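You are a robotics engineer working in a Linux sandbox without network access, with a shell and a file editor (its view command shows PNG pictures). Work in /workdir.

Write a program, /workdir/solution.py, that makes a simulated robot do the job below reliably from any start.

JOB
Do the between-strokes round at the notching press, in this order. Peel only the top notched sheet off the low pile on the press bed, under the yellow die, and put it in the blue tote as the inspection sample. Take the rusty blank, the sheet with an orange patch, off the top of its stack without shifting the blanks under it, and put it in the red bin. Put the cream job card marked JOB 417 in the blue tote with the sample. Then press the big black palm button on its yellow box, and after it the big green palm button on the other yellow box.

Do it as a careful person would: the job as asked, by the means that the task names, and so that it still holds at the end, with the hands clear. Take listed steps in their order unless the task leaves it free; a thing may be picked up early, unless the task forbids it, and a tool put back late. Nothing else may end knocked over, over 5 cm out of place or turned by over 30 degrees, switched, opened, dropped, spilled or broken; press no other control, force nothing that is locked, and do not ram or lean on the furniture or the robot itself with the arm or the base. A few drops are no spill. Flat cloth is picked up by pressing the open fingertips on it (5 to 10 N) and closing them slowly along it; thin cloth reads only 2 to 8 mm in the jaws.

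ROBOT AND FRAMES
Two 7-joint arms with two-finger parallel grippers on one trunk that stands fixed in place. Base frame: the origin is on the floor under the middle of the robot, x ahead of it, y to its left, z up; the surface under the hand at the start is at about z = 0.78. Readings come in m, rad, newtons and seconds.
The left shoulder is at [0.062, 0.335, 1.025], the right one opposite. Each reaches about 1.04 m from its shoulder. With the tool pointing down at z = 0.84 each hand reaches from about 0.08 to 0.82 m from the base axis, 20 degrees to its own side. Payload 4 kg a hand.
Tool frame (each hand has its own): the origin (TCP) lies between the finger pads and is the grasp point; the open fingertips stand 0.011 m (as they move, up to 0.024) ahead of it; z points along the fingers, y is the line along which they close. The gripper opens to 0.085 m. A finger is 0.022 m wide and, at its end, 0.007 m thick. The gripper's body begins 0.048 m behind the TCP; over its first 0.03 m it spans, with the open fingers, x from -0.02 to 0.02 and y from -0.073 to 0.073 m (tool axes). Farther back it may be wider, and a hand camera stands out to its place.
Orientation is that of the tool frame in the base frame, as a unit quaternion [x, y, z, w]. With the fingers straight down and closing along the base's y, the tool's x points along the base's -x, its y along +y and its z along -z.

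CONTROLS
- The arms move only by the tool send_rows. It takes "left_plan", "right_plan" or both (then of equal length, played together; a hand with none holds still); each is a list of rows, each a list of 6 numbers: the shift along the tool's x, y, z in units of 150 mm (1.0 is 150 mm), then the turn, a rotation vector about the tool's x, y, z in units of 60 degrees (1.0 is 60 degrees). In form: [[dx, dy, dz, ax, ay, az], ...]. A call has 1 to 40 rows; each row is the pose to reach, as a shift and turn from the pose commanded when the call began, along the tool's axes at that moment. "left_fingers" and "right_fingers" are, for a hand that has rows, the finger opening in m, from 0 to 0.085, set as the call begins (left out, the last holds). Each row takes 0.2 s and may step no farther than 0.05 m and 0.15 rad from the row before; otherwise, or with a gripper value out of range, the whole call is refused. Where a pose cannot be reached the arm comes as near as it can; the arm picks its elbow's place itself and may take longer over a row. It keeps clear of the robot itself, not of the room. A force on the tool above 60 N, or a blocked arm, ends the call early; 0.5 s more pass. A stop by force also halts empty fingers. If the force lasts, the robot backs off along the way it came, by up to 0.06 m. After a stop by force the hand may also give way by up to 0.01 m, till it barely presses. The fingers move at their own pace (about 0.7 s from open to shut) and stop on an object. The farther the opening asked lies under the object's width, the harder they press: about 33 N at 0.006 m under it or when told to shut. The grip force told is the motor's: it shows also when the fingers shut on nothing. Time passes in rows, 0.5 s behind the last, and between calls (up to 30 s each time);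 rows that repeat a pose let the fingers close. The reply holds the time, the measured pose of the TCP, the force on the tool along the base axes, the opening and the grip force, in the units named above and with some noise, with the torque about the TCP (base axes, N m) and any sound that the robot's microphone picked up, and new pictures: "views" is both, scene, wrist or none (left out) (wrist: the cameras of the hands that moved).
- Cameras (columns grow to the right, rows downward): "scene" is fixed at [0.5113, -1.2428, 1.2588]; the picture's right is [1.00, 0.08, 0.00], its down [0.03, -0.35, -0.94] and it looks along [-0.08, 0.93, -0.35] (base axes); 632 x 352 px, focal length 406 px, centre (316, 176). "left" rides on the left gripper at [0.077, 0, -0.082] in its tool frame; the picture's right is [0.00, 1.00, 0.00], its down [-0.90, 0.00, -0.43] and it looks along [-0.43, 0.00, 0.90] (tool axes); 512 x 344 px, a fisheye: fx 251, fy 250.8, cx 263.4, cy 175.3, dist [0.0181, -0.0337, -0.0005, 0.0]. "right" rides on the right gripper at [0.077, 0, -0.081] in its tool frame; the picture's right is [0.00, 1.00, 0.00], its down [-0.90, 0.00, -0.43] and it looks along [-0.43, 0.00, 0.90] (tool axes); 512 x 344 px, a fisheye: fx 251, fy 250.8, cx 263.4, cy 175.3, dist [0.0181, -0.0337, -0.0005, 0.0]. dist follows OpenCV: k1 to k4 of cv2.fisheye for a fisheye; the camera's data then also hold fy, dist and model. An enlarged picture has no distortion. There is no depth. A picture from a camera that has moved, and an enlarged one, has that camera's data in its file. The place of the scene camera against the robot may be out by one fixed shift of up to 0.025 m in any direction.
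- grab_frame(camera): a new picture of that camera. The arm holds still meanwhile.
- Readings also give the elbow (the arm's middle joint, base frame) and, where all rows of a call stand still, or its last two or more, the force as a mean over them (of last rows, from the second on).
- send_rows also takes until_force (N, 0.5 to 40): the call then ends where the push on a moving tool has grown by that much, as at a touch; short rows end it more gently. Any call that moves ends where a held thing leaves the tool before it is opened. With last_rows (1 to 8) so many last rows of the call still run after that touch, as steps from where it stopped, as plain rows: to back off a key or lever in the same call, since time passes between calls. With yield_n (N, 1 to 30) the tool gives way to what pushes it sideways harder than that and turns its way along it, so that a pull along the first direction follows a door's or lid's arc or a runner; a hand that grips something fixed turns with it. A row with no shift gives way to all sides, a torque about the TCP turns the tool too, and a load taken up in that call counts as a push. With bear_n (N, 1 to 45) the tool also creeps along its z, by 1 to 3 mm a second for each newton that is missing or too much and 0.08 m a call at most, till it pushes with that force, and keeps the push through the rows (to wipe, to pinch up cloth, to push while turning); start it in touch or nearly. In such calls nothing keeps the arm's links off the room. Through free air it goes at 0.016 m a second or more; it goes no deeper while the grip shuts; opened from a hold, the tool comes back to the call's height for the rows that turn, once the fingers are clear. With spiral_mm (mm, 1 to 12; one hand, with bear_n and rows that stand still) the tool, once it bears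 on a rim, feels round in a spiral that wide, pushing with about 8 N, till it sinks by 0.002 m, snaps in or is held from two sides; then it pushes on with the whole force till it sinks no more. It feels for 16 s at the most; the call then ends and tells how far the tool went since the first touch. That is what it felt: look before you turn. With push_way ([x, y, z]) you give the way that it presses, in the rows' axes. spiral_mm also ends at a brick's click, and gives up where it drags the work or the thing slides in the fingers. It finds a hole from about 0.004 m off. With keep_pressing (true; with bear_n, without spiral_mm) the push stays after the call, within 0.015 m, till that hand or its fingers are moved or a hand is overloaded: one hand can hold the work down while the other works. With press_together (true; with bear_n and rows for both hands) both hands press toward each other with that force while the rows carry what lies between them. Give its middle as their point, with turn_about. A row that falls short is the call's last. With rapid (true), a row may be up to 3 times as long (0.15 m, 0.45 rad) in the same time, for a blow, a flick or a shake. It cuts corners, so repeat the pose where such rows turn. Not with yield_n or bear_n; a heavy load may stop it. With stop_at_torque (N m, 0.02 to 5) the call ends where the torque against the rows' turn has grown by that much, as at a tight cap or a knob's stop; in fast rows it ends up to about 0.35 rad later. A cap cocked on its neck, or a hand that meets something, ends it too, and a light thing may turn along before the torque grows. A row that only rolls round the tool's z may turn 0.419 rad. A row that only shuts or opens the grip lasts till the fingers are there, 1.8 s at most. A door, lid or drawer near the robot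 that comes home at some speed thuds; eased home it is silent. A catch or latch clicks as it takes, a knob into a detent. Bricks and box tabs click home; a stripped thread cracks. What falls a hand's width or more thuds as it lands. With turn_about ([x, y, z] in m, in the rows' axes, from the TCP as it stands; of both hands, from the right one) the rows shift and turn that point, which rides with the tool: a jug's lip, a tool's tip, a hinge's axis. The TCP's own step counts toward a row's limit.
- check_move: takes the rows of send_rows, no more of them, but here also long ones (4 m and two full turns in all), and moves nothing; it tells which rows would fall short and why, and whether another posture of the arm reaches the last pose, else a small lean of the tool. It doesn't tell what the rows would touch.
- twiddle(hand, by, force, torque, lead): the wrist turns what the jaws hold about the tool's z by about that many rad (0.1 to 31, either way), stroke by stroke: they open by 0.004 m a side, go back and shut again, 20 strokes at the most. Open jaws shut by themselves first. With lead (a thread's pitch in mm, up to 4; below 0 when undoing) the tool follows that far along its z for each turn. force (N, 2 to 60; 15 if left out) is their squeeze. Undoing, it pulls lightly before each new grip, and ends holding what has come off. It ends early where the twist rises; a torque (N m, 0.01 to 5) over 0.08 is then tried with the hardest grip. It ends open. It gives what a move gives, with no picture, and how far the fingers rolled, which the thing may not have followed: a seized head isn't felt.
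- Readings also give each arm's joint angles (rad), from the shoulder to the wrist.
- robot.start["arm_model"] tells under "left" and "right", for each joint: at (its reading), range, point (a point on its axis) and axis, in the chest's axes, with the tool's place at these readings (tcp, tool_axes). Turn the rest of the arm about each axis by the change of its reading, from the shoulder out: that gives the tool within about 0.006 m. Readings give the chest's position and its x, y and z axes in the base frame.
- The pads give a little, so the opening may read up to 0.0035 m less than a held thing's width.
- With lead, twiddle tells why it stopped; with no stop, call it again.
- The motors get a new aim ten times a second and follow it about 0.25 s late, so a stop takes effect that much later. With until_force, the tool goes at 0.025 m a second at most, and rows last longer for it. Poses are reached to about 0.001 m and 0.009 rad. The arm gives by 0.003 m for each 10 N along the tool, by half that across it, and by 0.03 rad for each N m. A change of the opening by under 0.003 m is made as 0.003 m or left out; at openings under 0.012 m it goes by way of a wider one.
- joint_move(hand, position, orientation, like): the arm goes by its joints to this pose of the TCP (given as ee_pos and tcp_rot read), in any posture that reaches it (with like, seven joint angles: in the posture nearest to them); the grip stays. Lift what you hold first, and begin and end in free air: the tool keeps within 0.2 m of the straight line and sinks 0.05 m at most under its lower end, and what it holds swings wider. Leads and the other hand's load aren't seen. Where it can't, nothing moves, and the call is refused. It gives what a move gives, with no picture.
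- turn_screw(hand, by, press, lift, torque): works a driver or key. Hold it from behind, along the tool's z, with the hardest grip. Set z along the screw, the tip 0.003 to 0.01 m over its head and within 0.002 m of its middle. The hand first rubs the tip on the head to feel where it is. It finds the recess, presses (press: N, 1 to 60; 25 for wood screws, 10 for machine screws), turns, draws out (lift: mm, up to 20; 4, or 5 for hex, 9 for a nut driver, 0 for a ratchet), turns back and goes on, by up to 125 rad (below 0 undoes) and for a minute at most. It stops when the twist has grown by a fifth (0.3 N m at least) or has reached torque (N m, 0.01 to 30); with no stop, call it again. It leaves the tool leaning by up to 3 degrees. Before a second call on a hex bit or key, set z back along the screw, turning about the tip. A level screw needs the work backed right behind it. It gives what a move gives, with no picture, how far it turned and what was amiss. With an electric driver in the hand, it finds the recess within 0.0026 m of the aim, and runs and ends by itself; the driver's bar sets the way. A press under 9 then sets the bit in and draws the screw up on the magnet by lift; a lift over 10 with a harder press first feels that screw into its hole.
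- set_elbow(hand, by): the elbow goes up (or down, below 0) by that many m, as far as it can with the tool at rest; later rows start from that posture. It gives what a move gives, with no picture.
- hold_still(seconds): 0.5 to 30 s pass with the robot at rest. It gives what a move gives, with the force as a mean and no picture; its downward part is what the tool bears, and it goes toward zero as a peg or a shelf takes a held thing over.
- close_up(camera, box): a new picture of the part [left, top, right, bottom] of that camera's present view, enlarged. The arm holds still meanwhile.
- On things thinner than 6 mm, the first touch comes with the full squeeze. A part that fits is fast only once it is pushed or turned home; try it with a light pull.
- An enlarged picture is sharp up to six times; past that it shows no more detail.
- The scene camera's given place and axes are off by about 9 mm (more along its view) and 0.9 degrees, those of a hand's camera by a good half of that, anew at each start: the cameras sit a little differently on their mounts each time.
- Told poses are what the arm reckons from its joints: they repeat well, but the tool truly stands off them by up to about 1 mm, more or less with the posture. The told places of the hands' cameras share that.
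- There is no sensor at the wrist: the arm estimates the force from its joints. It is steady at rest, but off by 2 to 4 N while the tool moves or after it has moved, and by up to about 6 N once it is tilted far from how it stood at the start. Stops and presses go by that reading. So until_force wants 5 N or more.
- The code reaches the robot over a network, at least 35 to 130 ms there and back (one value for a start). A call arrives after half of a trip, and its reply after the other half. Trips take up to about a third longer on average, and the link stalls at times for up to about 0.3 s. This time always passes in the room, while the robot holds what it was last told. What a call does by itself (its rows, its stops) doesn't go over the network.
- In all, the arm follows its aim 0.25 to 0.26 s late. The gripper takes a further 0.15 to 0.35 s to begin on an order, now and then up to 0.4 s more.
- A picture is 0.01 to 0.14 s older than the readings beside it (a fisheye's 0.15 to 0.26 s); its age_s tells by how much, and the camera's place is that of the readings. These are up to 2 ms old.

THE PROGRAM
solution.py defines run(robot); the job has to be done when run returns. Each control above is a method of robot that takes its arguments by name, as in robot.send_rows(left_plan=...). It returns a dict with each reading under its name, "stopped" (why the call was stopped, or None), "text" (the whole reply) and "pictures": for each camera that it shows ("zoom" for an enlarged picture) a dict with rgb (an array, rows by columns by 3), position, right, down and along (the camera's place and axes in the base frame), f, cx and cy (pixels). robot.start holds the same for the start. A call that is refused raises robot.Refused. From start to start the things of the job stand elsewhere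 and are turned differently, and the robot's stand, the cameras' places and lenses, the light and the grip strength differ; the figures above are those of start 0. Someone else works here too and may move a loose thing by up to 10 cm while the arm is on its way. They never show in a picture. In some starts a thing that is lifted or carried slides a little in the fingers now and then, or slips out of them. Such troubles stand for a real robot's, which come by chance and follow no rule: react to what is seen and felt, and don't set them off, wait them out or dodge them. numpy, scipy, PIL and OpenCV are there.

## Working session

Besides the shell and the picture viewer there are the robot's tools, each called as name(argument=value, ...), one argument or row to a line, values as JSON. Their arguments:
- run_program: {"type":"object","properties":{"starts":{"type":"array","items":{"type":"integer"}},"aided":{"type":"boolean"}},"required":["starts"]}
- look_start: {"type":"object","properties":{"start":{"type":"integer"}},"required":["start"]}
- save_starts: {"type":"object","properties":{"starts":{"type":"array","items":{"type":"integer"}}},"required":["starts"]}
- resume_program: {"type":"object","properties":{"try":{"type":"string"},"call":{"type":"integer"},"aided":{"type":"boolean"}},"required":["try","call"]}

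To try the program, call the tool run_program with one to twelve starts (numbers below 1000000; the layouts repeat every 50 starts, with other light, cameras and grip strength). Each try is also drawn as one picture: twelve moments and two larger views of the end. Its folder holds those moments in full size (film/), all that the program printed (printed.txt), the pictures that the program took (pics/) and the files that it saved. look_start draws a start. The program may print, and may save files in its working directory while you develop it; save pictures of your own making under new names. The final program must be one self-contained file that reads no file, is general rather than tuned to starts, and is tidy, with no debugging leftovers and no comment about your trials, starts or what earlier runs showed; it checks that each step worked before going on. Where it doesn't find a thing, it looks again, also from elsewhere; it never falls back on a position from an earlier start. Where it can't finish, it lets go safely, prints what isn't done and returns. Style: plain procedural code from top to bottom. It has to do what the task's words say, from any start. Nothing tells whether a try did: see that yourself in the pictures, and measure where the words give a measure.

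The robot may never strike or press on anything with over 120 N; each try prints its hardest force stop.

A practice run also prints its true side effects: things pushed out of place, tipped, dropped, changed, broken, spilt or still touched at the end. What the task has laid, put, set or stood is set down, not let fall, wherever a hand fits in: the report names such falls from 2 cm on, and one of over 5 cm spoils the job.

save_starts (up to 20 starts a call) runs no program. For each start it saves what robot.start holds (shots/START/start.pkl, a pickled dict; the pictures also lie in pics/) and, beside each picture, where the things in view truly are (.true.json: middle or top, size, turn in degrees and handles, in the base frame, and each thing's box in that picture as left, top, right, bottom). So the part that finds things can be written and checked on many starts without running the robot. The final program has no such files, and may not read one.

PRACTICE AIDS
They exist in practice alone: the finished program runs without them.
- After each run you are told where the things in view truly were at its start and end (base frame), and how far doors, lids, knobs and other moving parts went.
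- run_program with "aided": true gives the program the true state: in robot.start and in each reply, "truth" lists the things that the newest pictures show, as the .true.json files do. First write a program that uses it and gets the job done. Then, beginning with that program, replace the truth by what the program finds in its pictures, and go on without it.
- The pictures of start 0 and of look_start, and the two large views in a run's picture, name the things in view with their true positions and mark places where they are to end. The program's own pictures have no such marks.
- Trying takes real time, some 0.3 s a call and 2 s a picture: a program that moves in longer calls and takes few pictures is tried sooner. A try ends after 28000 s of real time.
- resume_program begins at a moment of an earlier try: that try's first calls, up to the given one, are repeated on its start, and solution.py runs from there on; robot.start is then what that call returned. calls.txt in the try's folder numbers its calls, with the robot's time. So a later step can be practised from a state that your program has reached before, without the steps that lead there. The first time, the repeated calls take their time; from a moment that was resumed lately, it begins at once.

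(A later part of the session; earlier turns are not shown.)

```bash
cd /workdir; sed -n 860,1366p solution.py
```

```text
    """The flat's centre, its own heading nearest to angle, and its size along and across that."""
    at, long_side = places[flat["name"]]
    quarters = round((angle - long_side) / 90)
    length, width = flat["size"][::-1] if quarters % 2 else flat["size"]
    return at, long_side + 90 * quarters, length, width


def grip_pose(grip, far_edge, angle, tilt, pitch=None, spare=0.0):
    """Tool pose with the flat tilted up about its far edge and the pads sloping by pitch.

    The near edge rests on the lower pad and the upper fingertip on the flat's face,
    with the jaws spare wider than that.
    """
    pads = tilted(angle, tilt if pitch is None else pitch)
    skew = np.radians(grip["skew"])
    along, across = pads @ [np.cos(skew), np.sin(skew), 0], pads[:, 2] * grip["roll"]
    gape = 0.0 if pitch is None else grip["depth"] * np.tan(np.radians(pitch - tilt))
    near_edge = far_edge + tilted(angle, tilt) @ [-grip["length"], grip["offset"], 0]
    tip = near_edge + pads @ [grip["depth"] - 0.011 * abs(np.sin(skew)), 0.012 * np.sin(skew), (gape - spare) / 2]
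    return tip - along * tip_ahead(gape), np.column_stack([np.cross(across, along), across, along])


def jaw_gape(grip):
    return grip["depth"] * np.tan(np.radians(grip["pitch"])) + JAW_PLAY


def view_pose(flat, at, angle):
    """Pose from which the hand's camera sees the whole flat, also once it is slid out."""
    back = facing(flat, angle)[2] / 2 + flat["standoff"]
    return at - back * heading(angle) + 0.11 * UP, camera_up(angle, flat["lean"])


def slide_pose(flat, at, angle):
    """Pose that puts both fingertips on the flat, well over its support."""
    rotation = camera_up(angle, flat["lean"])
    return at + flat["spot"] * heading(angle) - rotation @ [-0.011, 0, tip_ahead(flat["spread"])], rotation


def pinch_way(grip, at, angle):
    """Poses from the side of the overhanging flat to the pinch."""
    pinch = grip_pose(grip, at + heading(angle) * grip["length"] / 2, angle, 0, grip["pitch"], JAW_PLAY)
    back = pinch[0] - (grip["depth"] + 0.01) * tilted(angle, grip["pitch"])[:, 0] + 0.005 * UP
    return [(back + 0.09 * UP, pinch[1]), (back, pinch[1]), raised(pinch, 0.005), pinch]


def standing_way(grip, at, angle):
    """Poses that stand the pinched flat on its far edge at this place and then take it deeper."""
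    stand = grip_pose(grip, at - 0.002 * UP, angle, 90)
    return [grip_pose(grip, at + 0.03 * UP, angle, 68), raised(stand, 0.03), stand,
            raised(stand, grip["depth"] - grip["hold"])]


def taking_way(flat, grip, remaining):
    """The poses to look at the flat, slide it by remaining and take hold of it, and their clearance."""
    at, angle, _, _ = facing(flat, grip["angle"])
    view, slide = view_pose(flat, at, angle), slide_pose(flat, at, angle)
    back = -remaining * heading(angle)
    pinch = [raised(view, 0.04)] + pinch_way(grip, at + back, angle)
    stand = standing_way(grip, at, angle) if grip["hold"] > grip["depth"] else []
    gap = min(clearance([view, slide, (slide[0] + back, slide[1])], flat["spread"], target="bench"),
              clearance(between(view, pinch, 0.03, 0.3) + stand, jaw_gape(grip)))
    return [view, slide] + pinch + stand, gap


def grip_choices(flat, wanted, remaining):
    """(cost, grip, way) of the pinches at one edge that keep clear; off its middle only where that is cheaper."""
    _, angle, length, width = facing(flat, wanted)
    choices = []
    for skew, roll in itertools.product((0, 20, 40, 60), (1, -1)):
        cheapest = np.inf
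        for offset, pitch in itertools.product((0, -0.1, 0.1, -0.2, 0.2, -0.3, 0.3), flat["pitches"]):
            cost = 0.004 * (pitch - flat["pitches"][0]) ** 3 + 0.05 * skew + 6 * abs(offset)
            if cost < cheapest:
                grip = dict(angle=angle, length=length, width=width, depth=flat["depth"], hold=flat["hold"],
                            pitch=pitch, roll=roll, skew=skew * roll, offset=offset * width)
                way, gap = taking_way(flat, grip, remaining)
                if cost + crowding(gap) < cheapest:
                    cheapest = cost + crowding(gap)
                    choices.append((cheapest, grip, way))
    return choices


def plan_grip(flat, box, angles, remaining):
    """The easiest grip, if any, with its hand and way, with which the flat can also be set down in the box."""
    choices = [choice for angle in angles for choice in grip_choices(flat, angle, remaining)]
    best = np.inf, None, None
    for (cost, grip, way), hand in itertools.product(sorted(choices, key=lambda choice: choice[0]), SIDE):
        way = [overhead(hand, way[0])] + way
        arm = postures(hand, way) if cost + 1.8 < best[0] and hand in flat["hands"] else []
        placings = plan_placings(dict(grip, hand=hand), box) if arm and cost + arm[0][0] + 1.2 < best[0] else []
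        if placings and cost + arm[0][0] + placings[0][0] < best[0]:
            best = cost + arm[0][0] + placings[0][0], dict(grip, hand=hand), way
    return best[1:]


def lies_near(name, place, distance, turn=8):
    at, angle = places[name]
    return np.linalg.norm(at - place[0]) < distance and abs(angle - place[1]) < turn


def inspect(flat):
    """Measure the flat, and the boxes near it, from close by."""
    hand = flat["hands"][0]
    at, angle, _, _ = facing(flat, 0)
    view = raised(view_pose(flat, at, angle), 0.02)
    use_only(hand)
    travel(hand, [overhead(hand, view), view])
    locate([look(hand)], (TOTE, BIN))
    move(hand, [view])
    find_at_home(look(hand), flat, angle)


def approach(flat, box):
    """Bring a hand to where it sees the flat closely; returns a grip that suits things as they lie now."""
    name = flat["name"]
    for _ in range(4):
        planned = places[name]
        grip, way = plan_grip(flat, box, flat["edges"], flat["slide"])
        if not grip:
            inspect(flat)
            continue
        hand = grip["hand"]
        use_only(hand)
        travel(hand, way)
        locate([look(hand)], [TOTE, BIN] + [CARD] * (flat is CARD))
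        way, gap = taking_way(flat, grip, flat["slide"])
        if not lies_near(name, planned, 0.03) or gap < 0.001:
            continue
        move(hand, way[:1], fingers=flat["spread"])
        if not find_at_home(look(hand), flat, grip["angle"]):
            search(name, flat, flat["hands"])
        elif taking_way(flat, grip, flat["slide"])[1] > 0.001:
            return grip
    raise RuntimeError(f"no way was found to take the {name}")


def slide_to(hand, flat, now, goal, angle):
    """Press the fingertips on the flat and draw it to the goal, turning it from one heading to the other."""
    at = places[flat["name"]][0]
    pose = slide_pose(flat, at, now)
    end = slide_pose(flat, goal + flat["lag"] * (goal - at) / np.linalg.norm(goal - at), angle)
    move(hand, [(pose[0] - 0.03 * heading(now) + 0.04 * UP, pose[1]), raised(pose, 0.01)], settle=2)
    touch(hand, pose, 0.005, 0.006)
    push = dict(bear_n=flat["press"], push_way=(pose[1].T @ -UP).tolist(), settle=2)
    send(hand, [(tool(hand)[0], pose[1])], **push)
    send(hand, [(tool(hand)[0] + end[0] - pose[0], end[1])], step=0.004, **push)
    send(hand, [(tool(hand)[0] + 0.025 * UP, end[1])], step=0.015, settle=0)


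def draw_out(flat, grip):
    """Slide the flat until it squarely overhangs the support on which it lay at home; tells whether it does."""
    hand, name = grip["hand"], flat["name"]
    for _ in range(6):
        angle = grip["angle"]
        goal = grip["home"] - flat["slide"] * heading(angle)
        at, now, _, _ = facing(flat, angle)
        along, across, _ = np.abs((at - goal) @ turned(UP, angle))
        if along < 0.0025 and across < flat["leeway"] and abs(now - angle) < 4:
            return True
        slide_to(hand, flat, now, goal, angle)
        move(hand, [view_pose(flat, grip["home"], angle)])
        remember(name, goal + 0.3 * (at - goal), places[name][1] + 0.8 * (angle - now))
        view = look(hand)
        locate([view], (TOTE, BIN))
        if not find_flat(view, flat, angle, NEAR) and not find_astray(view, flat, grip):
            break
        if flat is CARD:
            follow_cork(view, grip)
    return False


def pinch_up(flat, grip):
    """Close the jaws on the overhanging edge and tilt the flat up into them; tells whether it is held."""
    hand, (at, angle, length, _) = grip["hand"], facing(flat, grip["angle"])
    way = pinch_way(grip, at, angle)
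    move(hand, [raised(tool(hand), 0.04)] + way[:2], fingers=jaw_gape(grip))
    move(hand, way[2:3], step=0.01)
    # The upper fingertip holds the flat down, or the closing jaws would squirt it away.
    sink = touch(hand, way[3], 0.003, 0.007) - flat["preload"]
    pressed = raised(way[3], sink)
    send(hand, [pressed], settle=2)
    send(hand, [pressed], start=pressed, fingers=0, settle=2)
    far_edge, pitch = at + heading(angle) * length / 2, grip["pitch"]
    if flat["name"] == CARD["name"]:
        # Tilted slowly, the card would push its light block along.
        arc = [grip_pose(grip, far_edge + 0.02 * UP - 0.008 * heading(angle), angle, pitch)]
        call("send_rows", **{hand + "_plan": as_rows(pressed, arc * 3)}, rapid=True)
    else:
        arc = [grip_pose(grip, far_edge + 0.004 * share * heading(angle) + (1 - share) * sink * UP,
                         angle, pitch * share, pitch) for share in np.arange(1, 17) / 16]
        send(hand, arc, start=pressed)
    if holding(hand) and opening(hand) < flat["thickest"]:
        return take_deeper(grip)
    if opening(hand) >= flat["thickest"]:
        send(hand, arc[len(arc) // 4:][::-1], step=0.01)
    send(hand, [tool(hand)], fingers=jaw_gape(grip), settle=3)
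    send(hand, [(tool(hand)[0] + way[1][0] - way[3][0], way[1][1]), way[0]], step=0.015)
    return False


def take_deeper(grip):
    """Stand a flat that is pinched by little on its support and take a deeper hold; tells whether it is held."""
    hand, way = grip["hand"], standing_way(grip, grip["home"], grip["angle"])
    if grip["hold"] > grip["depth"] and not send(hand, way[:2]) and holding(hand):
        lower(hand, way[2], 0.019, 0.002)
        send(hand, [tool(hand)], fingers=JAW_PLAY, settle=3)
        send(hand, way[3:], step=0.01)
        send(hand, [tool(hand)], fingers=0, settle=3)
    return holding(hand)


def find_again(flat, grip):
    """Measure the flat on its support; tells whether it is there and faces the way that the grip needs."""
    hand, home, angle = grip["hand"], grip["home"], grip["angle"]
    pose = view_pose(flat, home, angle)
    use_only(hand)
    travel(hand, [overhead(hand, pose), pose] + pinch_way(grip, home - flat["slide"] * heading(angle), angle))
    move(hand, [pose], fingers=flat["spread"])
    view = look(hand)
    found = find_astray(view, flat, grip)
    if found and flat is CARD:
        follow_cork(view, grip)
    return found and facing(flat, angle)[2] == grip["length"]


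# ---------------------------------------------------------------- fetching a flat that fell on the bench

def fallen(flat):
    """The flat as it is to be found and handled on the bench."""
    return dict(flat, fallen=True, top=BENCH + 0.002, least=0.85, hands=list(SIDE), standoff=0.047, lean=75,
                spread=min(flat["size"][1] - 0.026, 0.085), spot=0, slide=0, leeway=0.003)


def sweep_gap(flat, start, end):
    """How closely the flat, once under way, passes anything on the bench between two places."""
    outline = itertools.product(*(np.linspace(-side / 2, side / 2, 9) for side in flat["size"]), [0], [0])
    path = between((start[0], turned(UP, start[1])), [(end[0], turned(UP, end[1]))], 0.015, 0.2)
    return swept_gap(np.array(list(outline)), path[1:] or path, "bench")


def can_turn(start, end):
    """Whether a drag is long enough for its turn: a flat follows the fingers round only while it slides."""
    return abs(end[1] - start[1]) < 4 + 450 * np.linalg.norm(end[0] - start[0])


def plan_drag(flat, start, end):
    """The easiest hand, if any, side of the flat and way with which it is slid between two places."""
    best = np.inf, None
    for side, hand in itertools.product((0, 90, 180, 270), SIDE):
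        ends = [slide_pose(flat, at, angle + side) for at, angle in (start, end)]
        cost = crowding(clearance(between(ends[0], ends, 0.02, 0.2), flat["spread"], target="bench"))
        way = [overhead(hand, ends[0]), *ends]
        arm = postures(hand, way) if cost < best[0] else []
        if arm and cost + arm[0][0] < best[0]:
            best = cost + arm[0][0], (hand, side, way)
    return best[1]


def next_drag(flat, goal):
    """The next place on the flat's way to the goal, which may lead round a corner, and the drag to it."""
    start = places[flat["name"]]
    field = level_grid(places["black"][0] * [1, 1, 0] + [-0.11, 0, goal[0][2]], 0, (0.3, 1.2), 0.02).reshape(-1, 3)
    detours = np.linalg.norm(field - start[0], axis=1) + np.linalg.norm(field - goal[0], axis=1)
    stops = [goal, *itertools.product(field[np.argsort(detours)[:400]], np.linspace(start[1], goal[1], 3))]
    stops = [stop for stop in stops if can_turn(start, stop) and can_turn(stop, goal)]
    for margin, stop in itertools.product((0.006, 0, -0.006), stops):
        if sweep_gap(flat, start, stop) > margin and sweep_gap(flat, stop, goal) > margin:
            drag = plan_drag(flat, start, stop)
            if drag and plan_drag(flat, stop, goal):
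                return stop, drag
    raise RuntimeError(f"the fallen {flat['name']} cannot be slid to the bench's edge")


def edge_grip(flat, box):
    """A place between the palm buttons where a corner of the flat stands out over the bench, and a grip for it.

    The hand comes from beyond the bench's far edge, and its upper fingertip bears just inside that edge.
    """
    name, (at, now), angle = flat["name"], places[flat["name"]], 120
    ends = sorted((now + (angle + turn - now + 90) % 180 - 90 for turn in (0, 90)), key=lambda end: abs(end - now))
    for end, pitch, y in itertools.product(ends, flat["pitches"][-2:], (-0.17, -0.19, -0.15)):
        places[name] = at, end
        _, _, length, width = facing(flat, angle)
        grip = dict(hand="right", angle=angle, length=length, width=width, depth=flat["depth"], hold=flat["hold"],
                    pitch=pitch, roll=-1, skew=-20, offset=-0.2 * width)
        fingertip = places["black"][0] * [1, 1, 0] + [BENCH_EDGE - 0.007, y, flat["top"]]
        inward = [length / 2 - flat["depth"] / np.cos(np.radians(pitch)), 0.2 * width - 0.005, 0]
        goal = places[name] = fingertip + turned(UP, angle) @ inward, end
        way, gap = taking_way(flat, grip, 0)
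        places[name] = at, now
        if gap > 0.002 and sweep_gap(flat, goal, goal) > 0.004 and postures("right", way) and plan_placings(grip, box):
            return goal, dict(grip, home=goal[0])
    raise RuntimeError(f"there is no room to take the fallen {name}")


def fetch(hand, flat, box):
    """Find the flat on the bench and slide it to the edge; returns a grip for it there."""
    name, view = flat["name"], look(hand)
    if not locate([view], [flat]):
        view = search(name, flat, flat["hands"])
    locate([view], (CORK, TOTE, BIN))
    goal, grip = edge_grip(flat, box)
    for _ in range(14):
        if lies_near(name, goal, 0.02, 4):
            return grip
        stop, (hand, side, way) = next_drag(flat, goal)
        use_only(hand)
        travel(hand, way)
        move(hand, way[:1], fingers=flat["spread"])
        slide_to(hand, flat, places[name][1] + side, stop[0], stop[1] + side)
        remember(name, *stop)
        locate([search(name, flat, [hand] + flat["hands"])], (CORK, TOTE, BIN))
    raise RuntimeError(f"the fallen {name} would not slide")


# ---------------------------------------------------------------- setting it down

def placing_way(grip, box, quarter, tilt):
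    """Poses from above the box to the flat's far edge on its floor, and the way out."""
    grip = dict(grip, depth=grip["hold"])
    at, long_side = places[box["name"]]
    angle = long_side + 90 * quarter
    reach = min(box["floor"][quarter % 2] / 2 - 0.007, grip["length"] / 2 + 0.05)
    slack = (box["floor"][1 - quarter % 2] - grip["width"]) / 2 - 0.008
    aside = np.clip(grip["skew"] * 0.0008, -slack, slack)
    far_edge = at * [1, 1, 0] + (BENCH + 0.004) * UP + reach * heading(angle) + aside * heading(angle + 90)
    entry = far_edge - min(0.035, reach) * heading(angle)
    steep = max(tilt, 80)
    above, down = grip_pose(grip, entry, angle, steep), grip_pose(grip, far_edge, angle, tilt)
    out = down[0] - (grip["depth"] + 0.015) * tilted(angle, tilt)[:, 0], down[1]
    return [raised(above, 1.17 - above[0][2]), raised(above, box["top"] - BENCH + 0.025), raised(above, 0.05),
            raised(down, 0.035), down, out, raised(out, 0.1)]


def plan_placings(grip, box):
    """(cost, grip as the flat will lie, side of the box, tilt), cheapest first."""
    flipped = dict(grip, roll=-grip["roll"], skew=-grip["skew"], offset=-grip["offset"])
    options = []
    for quarter, (extra, held) in itertools.product(range(4), ((0, grip), (1, flipped))):
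        along, across = box["floor"][::-1] if quarter % 2 else box["floor"]
        if grip["length"] > along - 0.01 or grip["width"] > across - 0.02:
            continue
        costs = {}
        for tilt in range(34, 83, 4):
            way = placing_way(held, box, quarter, tilt)
            costs[tilt] = tilt / 40 + crowding(min(clearance(between(way[1], way[2:5], 0.02, 0.1), 0),
                                                   clearance(between(way[4], way[4:], 0.02, 0.1), 0.016)))
        for tilt in sorted(costs, key=costs.get)[:4:3]:
            arm = np.isfinite(costs[tilt]) and postures(grip["hand"], placing_way(held, box, quarter, tilt))
            if arm:
                options.append((costs[tilt] + extra + arm[0][0], held, quarter, tilt))
    return sorted(options, key=lambda option: option[0])


def hover(grip, box, options):
    """Bring the held flat over the box, wherever that stands now; returns the placing way."""
    hand, name = grip["hand"], box["name"]
    for _ in range(4):
        planned = places[name]
        if not options:
            raise RuntimeError(f"the {name} is out of reach")
        _, held, quarter, tilt = options[0]
        travel(hand, placing_way(held, box, quarter, tilt))
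        if name not in locate([look(hand)], [box]):
            search(name, box, [hand])
            travel(hand, placing_way(held, box, quarter, tilt))
        if lies_near(name, planned, 0.02):
            return placing_way(held, box, quarter, tilt)
        options = plan_placings(grip, box)
    raise RuntimeError(f"the {name} would not stay in its place")


def set_down(hand, way):
    """Stand the held flat on its far edge, leaning over, and let it go; it may have slid out a little."""
    move(hand, way[1:4], settle=0)
    lift = lower(hand, way[4], 0.033, 0.006)
    send(hand, [tool(hand)], fingers=0.016, settle=3)
    move(hand, [raised(pose, max(lift, 0)) for pose in way[5:]], step=0.015)
    move(hand, way[:1])


def carry(flat, grip, box, options):
    """Lift the held flat clear and set it down in the box; tells whether it stayed in the jaws until there."""
    hand, grip["carried off"] = grip["hand"], True
    for _ in range(3):
        try:
            rise(hand, -heading(grip["angle"]) * (0.02 if flat is SHEET else 0))
            set_down(hand, hover(grip, box, options))
            return True
        except RuntimeError:
            if not holding(hand):
                at, angle = places[box["name"]]
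                inside = np.all(np.abs((tool(hand)[0] - at) @ turned(UP, angle))[:2] < np.divide(box["mouth"], 2))
                grip["carried off"] = np.linalg.norm(tool(hand)[0] - grip["home"]) > 0.18
                rise(hand)
                return inside
    raise RuntimeError(f"the {flat['name']} could not be set down")


def seen_in(hand, flat, box):
    """Look for the flat in the box, from elsewhere too if need be."""
    if lies_in(look(hand), flat, box):
        return True
    for pitch in (70, 100):
        travel(hand, [(places[box["name"]][0] + 0.2 * UP, camera_up(0, pitch))])
        if lies_in(look(hand), flat, box):
            return True
    return False


def transfer(thing, box):
    """Take the flat thing, and only that, set it down in the box and see that it lies there."""
    flat, grip = thing, approach(thing, box)
    grip["home"], grip["angle"], _, _ = facing(flat, grip["angle"])
    for _ in range(5):
        state["grip"] = grip
        if draw_out(flat, grip):
            options = plan_placings(grip, box)
            if pinch_up(flat, grip) and carry(flat, grip, box, options) and seen_in(grip["hand"], thing, box):
                return
        if not find_again(flat, grip):
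            flat = fallen(thing)
            grip = fetch(grip["hand"], flat, box)
            if not find_again(flat, grip):
                break
    raise RuntimeError(f"the {flat['name']} slipped and could not be taken again")


# ---------------------------------------------------------------- the palm buttons

def button_poses(colour):
    """Poses to look at the button and to touch it with the shut fingers, turned clear of the boxes."""
    top = places[colour][0] * [1, 1, 0] + (BUTTON_TOP + tip_ahead(0)) * UP
    angle = max((0, 30, -30, 60, -60, 90, -90), key=lambda angle: min(
        clearance([(top - 0.008 * UP, camera_up(angle, 90))], 0, target=colour), 0.02))
    return (top - 0.02 * heading(angle) + 0.12 * UP, camera_up(angle, 90)), (top, camera_up(angle, 90))


def push_home(hand, top):
    """Press down in small steps until the button has clicked and sinks no more; tells whether it clicked."""
    aim = raised(top, 0.006)
    move(hand, [raised(top, 0.05), aim], fingers=0, settle=4)
    idle = state["reply"][hand + "_wrist_force"][2]
    clicked = False
    for depth in np.arange(0.002, 0.028, 0.003):
        height = tool(hand)[0][2]
        stopped = send(hand, [raised(top, -depth)], start=aim)
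        aim = raised(top, -depth)
        clicked = clicked or "click" in state["reply"]["text"]
        force = state["reply"][hand + "_wrist_force"][2] - idle
        if stopped or force > 45 or clicked and force > 10 and height - tool(hand)[0][2] < 0.001:
            break
    send(hand, [raised(top, 0.03)], step=0.02, start=None if stopped else aim)
    return clicked


def press_button(colour):
    hand = "left" if places[colour][0][1] > 0 else "right"
    use_only(hand)
    for _ in range(3):
        view, top = button_poses(colour)
        travel(hand, [overhead(hand, view), view, top])
        move(hand, [view], fingers=0.085)
        if colour not in locate([look(hand)], (TOTE, BIN, BUTTON_BOX)):
            search(colour, BUTTON_BOX, [hand])
        elif push_home(hand, button_poses(colour)[1]):
            rise(hand)
            return
    raise RuntimeError(f"the {colour} palm button did not click")


# ---------------------------------------------------------------- the round

def let_go():
    """Lay whatever a hand still holds on the bare bench, and take both hands up."""
    for hand in SIDE:
        rise(hand)
        if holding(hand) and "grip" in state:
            spot = dict(name=hand + " spot", top=BENCH + 0.04, floor=(0.22, 0.22))
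            for _, held, quarter, tilt in plan_placings(state["grip"], spot)[:1]:
                way = placing_way(held, spot, quarter, tilt)
                travel(hand, way)
                set_down(hand, way)


def run(robot):
    state.clear()
    places.clear()
    state.update(robot=robot, reply=robot.start, mounts={hand: np.zeros(6) for hand in SIDE})
    steps = [("the notched sheet into the blue tote", transfer, SHEET, TOTE),
             ("the rusty blank into the red bin", transfer, BLANK, BIN),
             ("the job card into the blue tote", transfer, CARD, TOTE),
             ("pressing the black palm button", press_button, "black"),
             ("pressing the green palm button", press_button, "green")]
    try:
        survey()
        while steps:
            _, action, *things = steps[0]
            action(*things)
            del steps[0]
        print("The round is done.")
    except (RuntimeError, robot.Refused) as trouble:
        print(f"Stopped: {trouble}. Not done: {'; '.join(step[0] for step in steps)}.")
        try:
            let_go()
        except (RuntimeError, robot.Refused) as further:
            print(f"The hands could not be cleared: {further}.")
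```

run_program(
  starts=[1051,1052,1053,1054,1055,1056,1057,1058,1059,1060],
  aided=false,
)

```text
start 1051: the program ran to its end; ended at 421 s after 187 calls; force stops 0; side effects: none; picture: runs/080_start1051/film.png
truly, at the start (base frame, m): notched sheet middle [0.819, -0.153, 0.787], turned -77.0 degrees; dispatch tote middle [0.33, -0.59, 0.84], turned 8.0 degrees; rusty blank middle [0.702, 0.284, 0.88], turned -90.0 degrees; reject bin middle [0.316, 0.354, 0.842], turned 137.0 degrees; job card middle [0.338, -0.09, 0.811], turned -90.0 degrees; black palm button middle [0.535, 0.03, 0.849], slid to -0.0 (shut 0.0, open 0.006); green palm button middle [0.535, -0.35, 0.849], slid to -0.0 (shut 0.0, open 0.006); counter reset button middle [0.515, 0.205, 0.852], slid to -0.0 (shut 0.0, open 0.005); mode selector middle [0.53, 0.3, 0.854], turned to 0.0 degrees (shut 0.0, open 60.0); sanding block middle [0.338, -0.09, 0.795], turned -90.0 degrees; stop button middle [0.52, 0.365, 0.852], slid to -0.0 (shut 0.0, open 0.005); steel blank middle [0.702, 0.284, 0.879], turned -91.0 degrees; steel blank middle [0.703, 0.284, 0.877], turned -91.0 degrees; steel blank middle [0.701, 0.285, 0.875], turned -92.0 degrees; steel blank middle [0.702, 0.285, 0.876], turned -91.0 degrees; strapped blank bundle middle [0.703, 0.286, 0.859], turned -92.0 degrees
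truly, at the end (base frame, m): notched sheet middle [0.332, -0.608, 0.784], turned -171.0 degrees; dispatch tote middle [0.33, -0.59, 0.84], turned 8.0 degrees; rusty blank middle [0.312, 0.353, 0.784], turned 47.0 degrees; reject bin middle [0.316, 0.354, 0.843], turned 137.0 degrees; job card middle [0.386, -0.582, 0.786], turned -172.0 degrees; black palm button middle [0.535, 0.03, 0.849], slid to -0.0 (shut 0.0, open 0.006); green palm button middle [0.535, -0.35, 0.849], slid to -0.0 (shut 0.0, open 0.006); big spanner middle [0.255, 0.724, 0.785], turned -88.0 degrees; marker pen middle [0.35, 0.7, 0.789], turned -82.0 degrees; shank nut middle [0.939, -0.199, 1.039], turned to 0.0 degrees (shut 0.0, open 360.0)
truly, parts that move: black palm button slides from 0 (shut) to 6 (open) mm: -0 at the start, -0 to 6 on the way, -0 at the end; green palm button slides from 0 (shut) to 6 (open) mm: -0 at the start, -0 to 6 on the way, -0 at the end; counter reset button slides from 0 (shut) to 5 (open) mm: -0 at the start, -0 to -0 on the way, -0 at the end; mode selector turns from 0 (shut) to 60 (open) degrees: 0 at the start, 0 to 0 on the way, 0 at the end; stop button slides from 0 (shut) to 5 (open) mm: -0 at the start, -0 to -0 on the way, -0 at the end; start button slides from 0 (shut) to 5 (open) mm: -0 at the start, -0 to -0 on the way, -0 at the end; emergency stop knob slides from 0 (shut) to 8 (open) mm: 0 at the start, 0 to 0 on the way, 0 at the end; mains isolator turns from 0 (shut) to 90 (open) degrees: 90 at the start, 90 to 90 on the way, 90 at the end
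The round is done.

start 1052: the program ran to its end; ended at 407 s after 198 calls; force stops 0; side effects: none; picture: runs/080_start1052/film.png
truly, at the start (base frame, m): notched sheet middle [0.819, -0.203, 0.787], turned -77.0 degrees; dispatch tote middle [0.374, -0.329, 0.84], turned 85.0 degrees; rusty blank middle [0.702, 0.234, 0.88], turned -90.0 degrees; reject bin middle [0.333, 0.248, 0.842], turned 3.0 degrees; job card middle [0.3, -0.071, 0.811], turned -90.0 degrees; black palm button middle [0.535, -0.02, 0.849], slid to -0.0 (shut 0.0, open 0.006); green palm button middle [0.535, -0.4, 0.849], slid to -0.0 (shut 0.0, open 0.006); counter reset button middle [0.515, 0.155, 0.852], slid to -0.0 (shut 0.0, open 0.005); mode selector middle [0.53, 0.25, 0.854], turned to 0.0 degrees (shut 0.0, open 60.0); stop button middle [0.52, 0.315, 0.852], slid to -0.0 (shut 0.0, open 0.005); steel blank middle [0.702, 0.234, 0.879], turned -91.0 degrees; steel blank middle [0.702, 0.234, 0.879], turned -91.0 degrees; sanding block middle [0.3, -0.071, 0.795], turned -90.0 degrees; steel blank middle [0.701, 0.235, 0.875], turned -92.0 degrees; steel blank middle [0.702, 0.235, 0.876], turned -91.0 degrees; strapped blank bundle middle [0.703, 0.236, 0.859], turned -92.0 degrees
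truly, at the end (base frame, m): notched sheet middle [0.39, -0.332, 0.784], turned -95.0 degrees; dispatch tote middle [0.374, -0.329, 0.84], turned 85.0 degrees; rusty blank middle [0.329, 0.249, 0.784], turned -87.0 degrees; reject bin middle [0.333, 0.248, 0.843], turned 3.0 degrees; job card middle [0.376, -0.274, 0.786], turned 175.0 degrees; black palm button middle [0.535, -0.02, 0.849], slid to -0.0 (shut 0.0, open 0.006); green palm button middle [0.535, -0.4, 0.849], slid to -0.0 (shut 0.0, open 0.006); big spanner middle [0.255, 0.674, 0.785], turned -88.0 degrees; marker pen middle [0.35, 0.65, 0.789], turned -82.0 degrees; shank nut middle [0.939, -0.249, 1.039], turned to 0.0 degrees (shut 0.0, open 360.0)
truly, parts that move: black palm button slides from 0 (shut) to 6 (open) mm: -0 at the start, -0 to 6 on the way, -0 at the end; green palm button slides from 0 (shut) to 6 (open) mm: -0 at the start, -0 to 6 on the way, -0 at the end; counter reset button slides from 0 (shut) to 5 (open) mm: -0 at the start, -0 to -0 on the way, -0 at the end; mode selector turns from 0 (shut) to 60 (open) degrees: 0 at the start, 0 to 0 on the way, 0 at the end; stop button slides from 0 (shut) to 5 (open) mm: -0 at the start, -0 to -0 on the way, -0 at the end; start button slides from 0 (shut) to 5 (open) mm: -0 at the start, -0 to -0 on the way, -0 at the end; emergency stop knob slides from 0 (shut) to 8 (open) mm: 0 at the start, 0 to 0 on the way, 0 at the end; mains isolator turns from 0 (shut) to 90 (open) degrees: 90 at the start, 90 to 90 on the way, 90 at the end
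The round is done.

start 1053: the program ran to its end; ended at 394 s after 182 calls; force stops 0; side effects: none; picture: runs/080_start1053/film.png
truly, at the start (base frame, m): notched sheet middle [0.819, -0.203, 0.787], turned -77.0 degrees; dispatch tote middle [0.391, -0.385, 0.84], turned -90.0 degrees; rusty blank middle [0.702, 0.234, 0.88], turned -90.0 degrees; reject bin middle [0.374, 0.365, 0.842], turned 176.0 degrees; job card middle [0.3, -0.029, 0.811], turned -90.0 degrees; black palm button middle [0.535, -0.02, 0.849], slid to -0.0 (shut 0.0, open 0.006); green palm button middle [0.535, -0.4, 0.849], slid to -0.0 (shut 0.0, open 0.006); counter reset button middle [0.515, 0.155, 0.852], slid to -0.0 (shut 0.0, open 0.005); mode selector middle [0.53, 0.25, 0.854], turned to 0.0 degrees (shut 0.0, open 60.0); stop button middle [0.52, 0.315, 0.852], slid to -0.0 (shut 0.0, open 0.005); start button middle [0.52, 0.365, 0.852], slid to -0.0 (shut 0.0, open 0.005); steel blank middle [0.702, 0.234, 0.879], turned -91.0 degrees; steel blank middle [0.702, 0.234, 0.879], turned -91.0 degrees; steel blank middle [0.702, 0.234, 0.878], turned -91.0 degrees; steel blank middle [0.703, 0.234, 0.877], turned -91.0 degrees; steel blank middle [0.701, 0.235, 0.875], turned -92.0 degrees
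truly, at the end (base frame, m): notched sheet middle [0.409, -0.384, 0.784], turned -91.0 degrees; dispatch tote middle [0.391, -0.385, 0.84], turned -90.0 degrees; rusty blank middle [0.371, 0.366, 0.784], turned -94.0 degrees; reject bin middle [0.375, 0.365, 0.843], turned 176.0 degrees; job card middle [0.346, -0.384, 0.786], turned -91.0 degrees; black palm button middle [0.535, -0.02, 0.849], slid to -0.0 (shut 0.0, open 0.006); green palm button middle [0.535, -0.4, 0.849], slid to -0.0 (shut 0.0, open 0.006); big spanner middle [0.255, 0.674, 0.785], turned -88.0 degrees; marker pen middle [0.35, 0.65, 0.789], turned -82.0 degrees; shank nut middle [0.939, -0.249, 1.039], turned to 0.0 degrees (shut 0.0, open 360.0)
truly, parts that move: black palm button slides from 0 (shut) to 6 (open) mm: -0 at the start, -0 to 6 on the way, -0 at the end; green palm button slides from 0 (shut) to 6 (open) mm: -0 at the start, -0 to 6 on the way, -0 at the end; counter reset button slides from 0 (shut) to 5 (open) mm: -0 at the start, -0 to -0 on the way, -0 at the end; mode selector turns from 0 (shut) to 60 (open) degrees: 0 at the start, 0 to 0 on the way, 0 at the end; stop button slides from 0 (shut) to 5 (open) mm: -0 at the start, -0 to -0 on the way, -0 at the end; start button slides from 0 (shut) to 5 (open) mm: -0 at the start, -0 to -0 on the way, -0 at the end; emergency stop knob slides from 0 (shut) to 8 (open) mm: 0 at the start, 0 to 0 on the way, 0 at the end; mains isolator turns from 0 (shut) to 90 (open) degrees: 90 at the start, 90 to 90 on the way, 90 at the end
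The round is done.

start 1054: the program ran to its end; ended at 409 s after 198 calls; force stops 0; side effects: none; picture: runs/080_start1054/film.png
truly, at the start (base frame, m): notched sheet middle [0.819, -0.203, 0.787], turned -77.0 degrees; dispatch tote middle [0.382, -0.675, 0.84], turned -179.0 degrees; rusty blank middle [0.702, 0.234, 0.88], turned -90.0 degrees; reject bin middle [0.318, 0.041, 0.843], turned -155.0 degrees; job card middle [0.3, -0.219, 0.811], turned -90.0 degrees; black palm button middle [0.535, -0.02, 0.849], slid to -0.0 (shut 0.0, open 0.006); green palm button middle [0.535, -0.4, 0.849], slid to -0.0 (shut 0.0, open 0.006); counter reset button middle [0.515, 0.155, 0.852], slid to -0.0 (shut 0.0, open 0.005); sanding block middle [0.3, -0.219, 0.795], turned -90.0 degrees; mode selector middle [0.53, 0.25, 0.854], turned to 0.0 degrees (shut 0.0, open 60.0); steel blank middle [0.702, 0.234, 0.879], turned -91.0 degrees; steel blank middle [0.702, 0.234, 0.879], turned -91.0 degrees; steel blank middle [0.702, 0.234, 0.878], turned -91.0 degrees; steel blank middle [0.701, 0.235, 0.875], turned -92.0 degrees; steel blank middle [0.702, 0.235, 0.876], turned -91.0 degrees; steel blank middle [0.702, 0.235, 0.875], turned -91.0 degrees
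truly, at the end (base frame, m): notched sheet middle [0.387, -0.694, 0.784], turned -178.0 degrees; dispatch tote middle [0.382, -0.675, 0.84], turned -179.0 degrees; rusty blank middle [0.321, 0.043, 0.784], turned -65.0 degrees; reject bin middle [0.318, 0.041, 0.843], turned -155.0 degrees; job card middle [0.442, -0.675, 0.786], turned -179.0 degrees; black palm button middle [0.535, -0.02, 0.849], slid to -0.0 (shut 0.0, open 0.006); green palm button middle [0.535, -0.4, 0.849], slid to -0.0 (shut 0.0, open 0.006); big spanner middle [0.255, 0.674, 0.785], turned -88.0 degrees; marker pen middle [0.35, 0.65, 0.789], turned -82.0 degrees; shank nut middle [0.939, -0.249, 1.039], turned to 0.0 degrees (shut 0.0, open 360.0); sanding block middle [0.3, -0.224, 0.795], turned -90.0 degrees
truly, parts that move: black palm button slides from 0 (shut) to 6 (open) mm: -0 at the start, -0 to 6 on the way, -0 at the end; green palm button slides from 0 (shut) to 6 (open) mm: -0 at the start, -0 to 6 on the way, -0 at the end; counter reset button slides from 0 (shut) to 5 (open) mm: -0 at the start, -0 to -0 on the way, -0 at the end; mode selector turns from 0 (shut) to 60 (open) degrees: 0 at the start, 0 to 0 on the way, 0 at the end; stop button slides from 0 (shut) to 5 (open) mm: -0 at the start, -0 to -0 on the way, -0 at the end; start button slides from 0 (shut) to 5 (open) mm: -0 at the start, -0 to -0 on the way, -0 at the end; emergency stop knob slides from 0 (shut) to 8 (open) mm: 0 at the start, 0 to 0 on the way, 0 at the end; shank nut turns from 0 (shut) to 360 (open) degrees: 0 at the start, 0 to 0 on the way, 0 at the end
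The round is done.

start 1055: the program ran to its end; ended at 426 s after 200 calls; force stops 0; side effects: none; picture: runs/080_start1055/film.png
truly, at the start (base frame, m): notched sheet middle [0.819, -0.203, 0.787], turned -77.0 degrees; dispatch tote middle [0.364, -0.522, 0.84], turned -51.0 degrees; rusty blank middle [0.702, 0.234, 0.88], turned -90.0 degrees; reject bin middle [0.401, 0.1, 0.843], turned 0.0 degrees; job card middle [0.362, -0.14, 0.811], turned -90.0 degrees; black palm button middle [0.535, -0.02, 0.849], slid to -0.0 (shut 0.0, open 0.006); green palm button middle [0.535, -0.4, 0.849], slid to -0.0 (shut 0.0, open 0.006); counter reset button middle [0.515, 0.155, 0.852], slid to -0.0 (shut 0.0, open 0.005); mode selector middle [0.53, 0.25, 0.854], turned to 0.0 degrees (shut 0.0, open 60.0); sanding block middle [0.362, -0.14, 0.795], turned -90.0 degrees; stop button middle [0.52, 0.315, 0.852], slid to -0.0 (shut 0.0, open 0.005); steel blank middle [0.702, 0.234, 0.879], turned -91.0 degrees; steel blank middle [0.702, 0.234, 0.879], turned -91.0 degrees; steel blank middle [0.702, 0.234, 0.878], turned -91.0 degrees; steel blank middle [0.701, 0.235, 0.875], turned -92.0 degrees; steel blank middle [0.702, 0.235, 0.876], turned -91.0 degrees
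truly, at the end (base frame, m): notched sheet middle [0.377, -0.514, 0.784], turned -49.0 degrees; dispatch tote middle [0.364, -0.522, 0.84], turned -51.0 degrees; rusty blank middle [0.403, 0.101, 0.784], turned -91.0 degrees; reject bin middle [0.401, 0.1, 0.843], turned 0.0 degrees; job card middle [0.36, -0.521, 0.786], turned -142.0 degrees; black palm button middle [0.535, -0.02, 0.849], slid to -0.0 (shut 0.0, open 0.006); green palm button middle [0.535, -0.4, 0.849], slid to -0.0 (shut 0.0, open 0.006); big spanner middle [0.255, 0.674, 0.785], turned -88.0 degrees; marker pen middle [0.35, 0.65, 0.789], turned -82.0 degrees; shank nut middle [0.939, -0.249, 1.039], turned to 0.0 degrees (shut 0.0, open 360.0)
truly, parts that move: black palm button slides from 0 (shut) to 6 (open) mm: -0 at the start, -0 to 6 on the way, -0 at the end; green palm button slides from 0 (shut) to 6 (open) mm: -0 at the start, -0 to 6 on the way, -0 at the end; counter reset button slides from 0 (shut) to 5 (open) mm: -0 at the start, -0 to -0 on the way, -0 at the end; mode selector turns from 0 (shut) to 60 (open) degrees: 0 at the start, 0 to 0 on the way, 0 at the end; stop button slides from 0 (shut) to 5 (open) mm: -0 at the start, -0 to -0 on the way, -0 at the end; start button slides from 0 (shut) to 5 (open) mm: -0 at the start, -0 to -0 on the way, -0 at the end; emergency stop knob slides from 0 (shut) to 8 (open) mm: 0 at the start, 0 to 0 on the way, 0 at the end; shank nut turns from 0 (shut) to 360 (open) degrees: 0 at the start, 0 to 0 on the way, 0 at the end
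The round is done.

start 1056: the program ran to its end; ended at 752 s after 310 calls; force stops 0; side effects: none; picture: runs/080_start1056/film.png
truly, at the start (base frame, m): notched sheet middle [0.869, -0.003, 0.787], turned -77.0 degrees; dispatch tote middle [0.382, -0.451, 0.84], turned 90.0 degrees; rusty blank middle [0.752, 0.434, 0.88], turned -90.0 degrees; reject bin middle [0.436, 0.318, 0.843], turned -179.0 degrees; job card middle [0.35, -0.068, 0.811], turned -90.0 degrees; black palm button middle [0.585, 0.18, 0.849], slid to -0.0 (shut 0.0, open 0.006); green palm button middle [0.585, -0.2, 0.849], slid to -0.0 (shut 0.0, open 0.006); sanding block middle [0.35, -0.068, 0.795], turned -90.0 degrees; counter reset button middle [0.565, 0.355, 0.852], slid to -0.0 (shut 0.0, open 0.005)
truly, at the end (base frame, m): notched sheet middle [0.399, -0.412, 0.784], turned -89.0 degrees; dispatch tote middle [0.382, -0.451, 0.84], turned 90.0 degrees; rusty blank middle [0.438, 0.32, 0.784], turned -89.0 degrees; reject bin middle [0.436, 0.318, 0.843], turned -179.0 degrees; job card middle [0.375, -0.389, 0.786], turned -87.0 degrees; black palm button middle [0.585, 0.18, 0.849], slid to -0.0 (shut 0.0, open 0.006); green palm button middle [0.585, -0.2, 0.849], slid to -0.0 (shut 0.0, open 0.006); sanding block middle [0.351, -0.073, 0.795], turned -90.0 degrees; big spanner middle [0.305, 0.874, 0.785], turned -88.0 degrees
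truly, parts that move: black palm button slides from 0 (shut) to 6 (open) mm: -0 at the start, -0 to 6 on the way, -0 at the end; green palm button slides from 0 (shut) to 6 (open) mm: -0 at the start, -0 to 6 on the way, -0 at the end; counter reset button slides from 0 (shut) to 5 (open) mm: -0 at the start, -0 to -0 on the way, -0 at the end; mode selector turns from 0 (shut) to 60 (open) degrees: 0 at the start, 0 to 0 on the way, 0 at the end; stop button slides from 0 (shut) to 5 (open) mm: -0 at the start, -0 to -0 on the way, -0 at the end; start button slides from 0 (shut) to 5 (open) mm: -0 at the start, -0 to -0 on the way, -0 at the end; emergency stop knob slides from 0 (shut) to 8 (open) mm: 0 at the start, 0 to 0 on the way, 0 at the end; mains isolator turns from 0 (shut) to 90 (open) degrees: 90 at the start, 90 to 90 on the way, 90 at the end
The round is done.

start 1057: the program ran to its end; ended at 432 s after 209 calls; force stops 0; side effects: none; picture: runs/080_start1057/film.png
truly, at the start (base frame, m): notched sheet middle [0.819, -0.103, 0.787], turned -77.0 degrees; dispatch tote middle [0.328, -0.309, 0.84], turned 105.0 degrees; rusty blank middle [0.702, 0.334, 0.88], turned -90.0 degrees; reject bin middle [0.373, 0.321, 0.842], turned 170.0 degrees; job card middle [0.3, 0.019, 0.811], turned -90.0 degrees; black palm button middle [0.535, 0.08, 0.849], slid to -0.0 (shut 0.0, open 0.006); green palm button middle [0.535, -0.3, 0.849], slid to -0.0 (shut 0.0, open 0.006); counter reset button middle [0.515, 0.255, 0.852], slid to -0.0 (shut 0.0, open 0.005); mains isolator middle [0.43, -0.78, 0.863], turned to 90.0 degrees (shut 0.0, open 90.0); sanding block middle [0.3, 0.019, 0.795], turned -90.0 degrees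; mode selector middle [0.53, 0.35, 0.854], turned to 0.0 degrees (shut 0.0, open 60.0)
truly, at the end (base frame, m): notched sheet middle [0.306, -0.307, 0.784], turned 105.0 degrees; dispatch tote middle [0.328, -0.309, 0.84], turned 105.0 degrees; rusty blank middle [0.37, 0.319, 0.784], turned -100.0 degrees; reject bin middle [0.373, 0.321, 0.843], turned 170.0 degrees; job card middle [0.285, -0.319, 0.786], turned -75.0 degrees; black palm button middle [0.535, 0.08, 0.849], slid to -0.0 (shut 0.0, open 0.006); green palm button middle [0.535, -0.3, 0.849], slid to -0.0 (shut 0.0, open 0.006); big spanner middle [0.255, 0.774, 0.785], turned -88.0 degrees; marker pen middle [0.35, 0.75, 0.789], turned -82.0 degrees; shank nut middle [0.939, -0.149, 1.039], turned to 0.0 degrees (shut 0.0, open 360.0); emergency stop knob middle [0.535, 0.53, 0.869], slid to 0.0 (shut 0.0, open 0.008)
truly, parts that move: black palm button slides from 0 (shut) to 6 (open) mm: -0 at the start, -0 to 6 on the way, -0 at the end; green palm button slides from 0 (shut) to 6 (open) mm: -0 at the start, -0 to 6 on the way, -0 at the end; counter reset button slides from 0 (shut) to 5 (open) mm: -0 at the start, -0 to -0 on the way, -0 at the end; mains isolator turns from 0 (shut) to 90 (open) degrees: 90 at the start, 90 to 90 on the way, 90 at the end; mode selector turns from 0 (shut) to 60 (open) degrees: 0 at the start, 0 to 0 on the way, 0 at the end; stop button slides from 0 (shut) to 5 (open) mm: -0 at the start, -0 to -0 on the way, -0 at the end; emergency stop knob slides from 0 (shut) to 8 (open) mm: 0 at the start, 0 to 0 on the way, 0 at the end; start button slides from 0 (shut) to 5 (open) mm: -0 at the start, -0 to -0 on the way, -0 at the end
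The round is done.

start 1058: the program ran to its end; ended at 251 s after 107 calls; force stops 0; side effects: none; picture: runs/080_start1058/film.png
truly, at the start (base frame, m): notched sheet middle [0.819, -0.153, 0.787], turned -77.0 degrees; dispatch tote middle [0.356, -0.516, 0.84], turned 82.0 degrees; rusty blank middle [0.702, 0.284, 0.88], turned -90.0 degrees; reject bin middle [0.314, -0.056, 0.842], turned -176.0 degrees; job card middle [0.3, -0.262, 0.811], turned -90.0 degrees; black palm button middle [0.535, 0.03, 0.849], slid to -0.0 (shut 0.0, open 0.006); green palm button middle [0.535, -0.35, 0.849], slid to -0.0 (shut 0.0, open 0.006); sanding block middle [0.3, -0.262, 0.795], turned -90.0 degrees; counter reset button middle [0.515, 0.205, 0.852], slid to -0.0 (shut 0.0, open 0.005)
truly, at the end (base frame, m): notched sheet middle [0.467, -0.13, 0.78], turned -77.0 degrees; dispatch tote middle [0.356, -0.516, 0.84], turned 82.0 degrees; rusty blank middle [0.702, 0.284, 0.88], turned -90.0 degrees; reject bin middle [0.314, -0.056, 0.843], turned -176.0 degrees; job card middle [0.3, -0.262, 0.811], turned -90.0 degrees; black palm button middle [0.535, 0.03, 0.849], slid to -0.0 (shut 0.0, open 0.006); green palm button middle [0.535, -0.35, 0.849], slid to -0.0 (shut 0.0, open 0.006); mains isolator middle [0.43, -0.83, 0.863], turned to 90.0 degrees (shut 0.0, open 90.0); counter reset button middle [0.515, 0.205, 0.852], slid to -0.0 (shut 0.0, open 0.005)
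truly, parts that move: black palm button slides from 0 (shut) to 6 (open) mm: -0 at the start, -0 to -0 on the way, -0 at the end; green palm button slides from 0 (shut) to 6 (open) mm: -0 at the start, -0 to -0 on the way, -0 at the end; counter reset button slides from 0 (shut) to 5 (open) mm: -0 at the start, -0 to -0 on the way, -0 at the end; mode selector turns from 0 (shut) to 60 (open) degrees: 0 at the start, 0 to 0 on the way, 0 at the end; stop button slides from 0 (shut) to 5 (open) mm: -0 at the start, -0 to -0 on the way, -0 at the end; start button slides from 0 (shut) to 5 (open) mm: -0 at the start, -0 to -0 on the way, -0 at the end; emergency stop knob slides from 0 (shut) to 8 (open) mm: 0 at the start, 0 to 0 on the way, 0 at the end; mains isolator turns from 0 (shut) to 90 (open) degrees: 90 at the start, 90 to 90 on the way, 90 at the end
Stopped: the fallen notched sheet cannot be slid to the bench's edge. Not done: the notched sheet into the blue tote; the rusty blank into the red bin; the job card into the blue tote; pressing the black palm button; pressing the green palm button.

start 1059: the program ran to its end; ended at 413 s after 198 calls; force stops 0; side effects: none; picture: runs/080_start1059/film.png
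truly, at the start (base frame, m): notched sheet middle [0.819, -0.203, 0.787], turned -77.0 degrees; dispatch tote middle [0.33, -0.559, 0.84], turned 73.0 degrees; rusty blank middle [0.702, 0.234, 0.88], turned -90.0 degrees; reject bin middle [0.303, 0.095, 0.843], turned -150.0 degrees; job card middle [0.3, -0.213, 0.811], turned -90.0 degrees; black palm button middle [0.535, -0.02, 0.849], slid to -0.0 (shut 0.0, open 0.006); green palm button middle [0.535, -0.4, 0.849], slid to -0.0 (shut 0.0, open 0.006); counter reset button middle [0.515, 0.155, 0.852], slid to -0.0 (shut 0.0, open 0.005); mode selector middle [0.53, 0.25, 0.854], turned to 0.0 degrees (shut 0.0, open 60.0); sanding block middle [0.3, -0.213, 0.795], turned -90.0 degrees; stop button middle [0.52, 0.315, 0.852], slid to -0.0 (shut 0.0, open 0.005)
truly, at the end (base frame, m): notched sheet middle [0.351, -0.562, 0.784], turned -108.0 degrees; dispatch tote middle [0.33, -0.559, 0.84], turned 73.0 degrees; rusty blank middle [0.304, 0.096, 0.784], turned -59.0 degrees; reject bin middle [0.303, 0.095, 0.843], turned -150.0 degrees; job card middle [0.286, -0.545, 0.786], turned -106.0 degrees; black palm button middle [0.535, -0.02, 0.849], slid to -0.0 (shut 0.0, open 0.006); green palm button middle [0.535, -0.4, 0.849], slid to -0.0 (shut 0.0, open 0.006); big spanner middle [0.255, 0.674, 0.785], turned -88.0 degrees; marker pen middle [0.35, 0.65, 0.789], turned -82.0 degrees; shank nut middle [0.939, -0.249, 1.039], turned to 0.0 degrees (shut 0.0, open 360.0); sanding block middle [0.306, -0.214, 0.795], turned -90.0 degrees
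truly, parts that move: black palm button slides from 0 (shut) to 6 (open) mm: -0 at the start, -0 to 6 on the way, -0 at the end; green palm button slides from 0 (shut) to 6 (open) mm: -0 at the start, -0 to 6 on the way, -0 at the end; counter reset button slides from 0 (shut) to 5 (open) mm: -0 at the start, -0 to -0 on the way, -0 at the end; mode selector turns from 0 (shut) to 60 (open) degrees: 0 at the start, 0 to 0 on the way, 0 at the end; stop button slides from 0 (shut) to 5 (open) mm: -0 at the start, -0 to -0 on the way, -0 at the end; start button slides from 0 (shut) to 5 (open) mm: -0 at the start, -0 to -0 on the way, -0 at the end; emergency stop knob slides from 0 (shut) to 8 (open) mm: 0 at the start, 0 to 0 on the way, 0 at the end; shank nut turns from 0 (shut) to 360 (open) degrees: 0 at the start, 0 to 0 on the way, 0 at the end
The round is done.

start 1060: the program ran to its end; ended at 394 s after 175 calls; force stops 0; side effects: none; picture: runs/080_start1060/film.png
truly, at the start (base frame, m): notched sheet middle [0.819, -0.153, 0.787], turned -77.0 degrees; dispatch tote middle [0.398, -0.598, 0.84], turned 88.0 degrees; rusty blank middle [0.702, 0.284, 0.88], turned -90.0 degrees; reject bin middle [0.315, 0.138, 0.843], turned -84.0 degrees; job card middle [0.3, -0.234, 0.811], turned -90.0 degrees; black palm button middle [0.535, 0.03, 0.849], slid to -0.0 (shut 0.0, open 0.006); green palm button middle [0.535, -0.35, 0.849], slid to -0.0 (shut 0.0, open 0.006); counter reset button middle [0.515, 0.205, 0.852], slid to -0.0 (shut 0.0, open 0.005); sanding block middle [0.3, -0.234, 0.795], turned -90.0 degrees; mode selector middle [0.53, 0.3, 0.854], turned to 0.0 degrees (shut 0.0, open 60.0); stop button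 middle [0.52, 0.365, 0.852], slid to -0.0 (shut 0.0, open 0.005)
truly, at the end (base frame, m): notched sheet middle [0.413, -0.598, 0.784], turned -91.0 degrees; dispatch tote middle [0.398, -0.598, 0.84], turned 88.0 degrees; rusty blank middle [0.315, 0.143, 0.784], turned -173.0 degrees; reject bin middle [0.315, 0.138, 0.843], turned -84.0 degrees; job card middle [0.394, -0.659, 0.786], turned -92.0 degrees; black palm button middle [0.535, 0.03, 0.849], slid to -0.0 (shut 0.0, open 0.006); green palm button middle [0.535, -0.35, 0.849], slid to -0.0 (shut 0.0, open 0.006); big spanner middle [0.255, 0.724, 0.785], turned -88.0 degrees; marker pen middle [0.35, 0.7, 0.789], turned -82.0 degrees; sanding block middle [0.301, -0.229, 0.795], turned -91.0 degrees
truly, parts that move: black palm button slides from 0 (shut) to 6 (open) mm: -0 at the start, -0 to 6 on the way, -0 at the end; green palm button slides from 0 (shut) to 6 (open) mm: -0 at the start, -0 to 6 on the way, -0 at the end; counter reset button slides from 0 (shut) to 5 (open) mm: -0 at the start, -0 to -0 on the way, -0 at the end; mode selector turns from 0 (shut) to 60 (open) degrees: 0 at the start, 0 to 0 on the way, 0 at the end; stop button slides from 0 (shut) to 5 (open) mm: -0 at the start, -0 to -0 on the way, -0 at the end; start button slides from 0 (shut) to 5 (open) mm: -0 at the start, -0 to -0 on the way, -0 at the end; emergency stop knob slides from 0 (shut) to 8 (open) mm: 0 at the start, 0 to 0 on the way, 0 at the end; mains isolator turns from 0 (shut) to 90 (open) degrees: 90 at the start, 90 to 90 on the way, 90 at the end
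The round is done.
```

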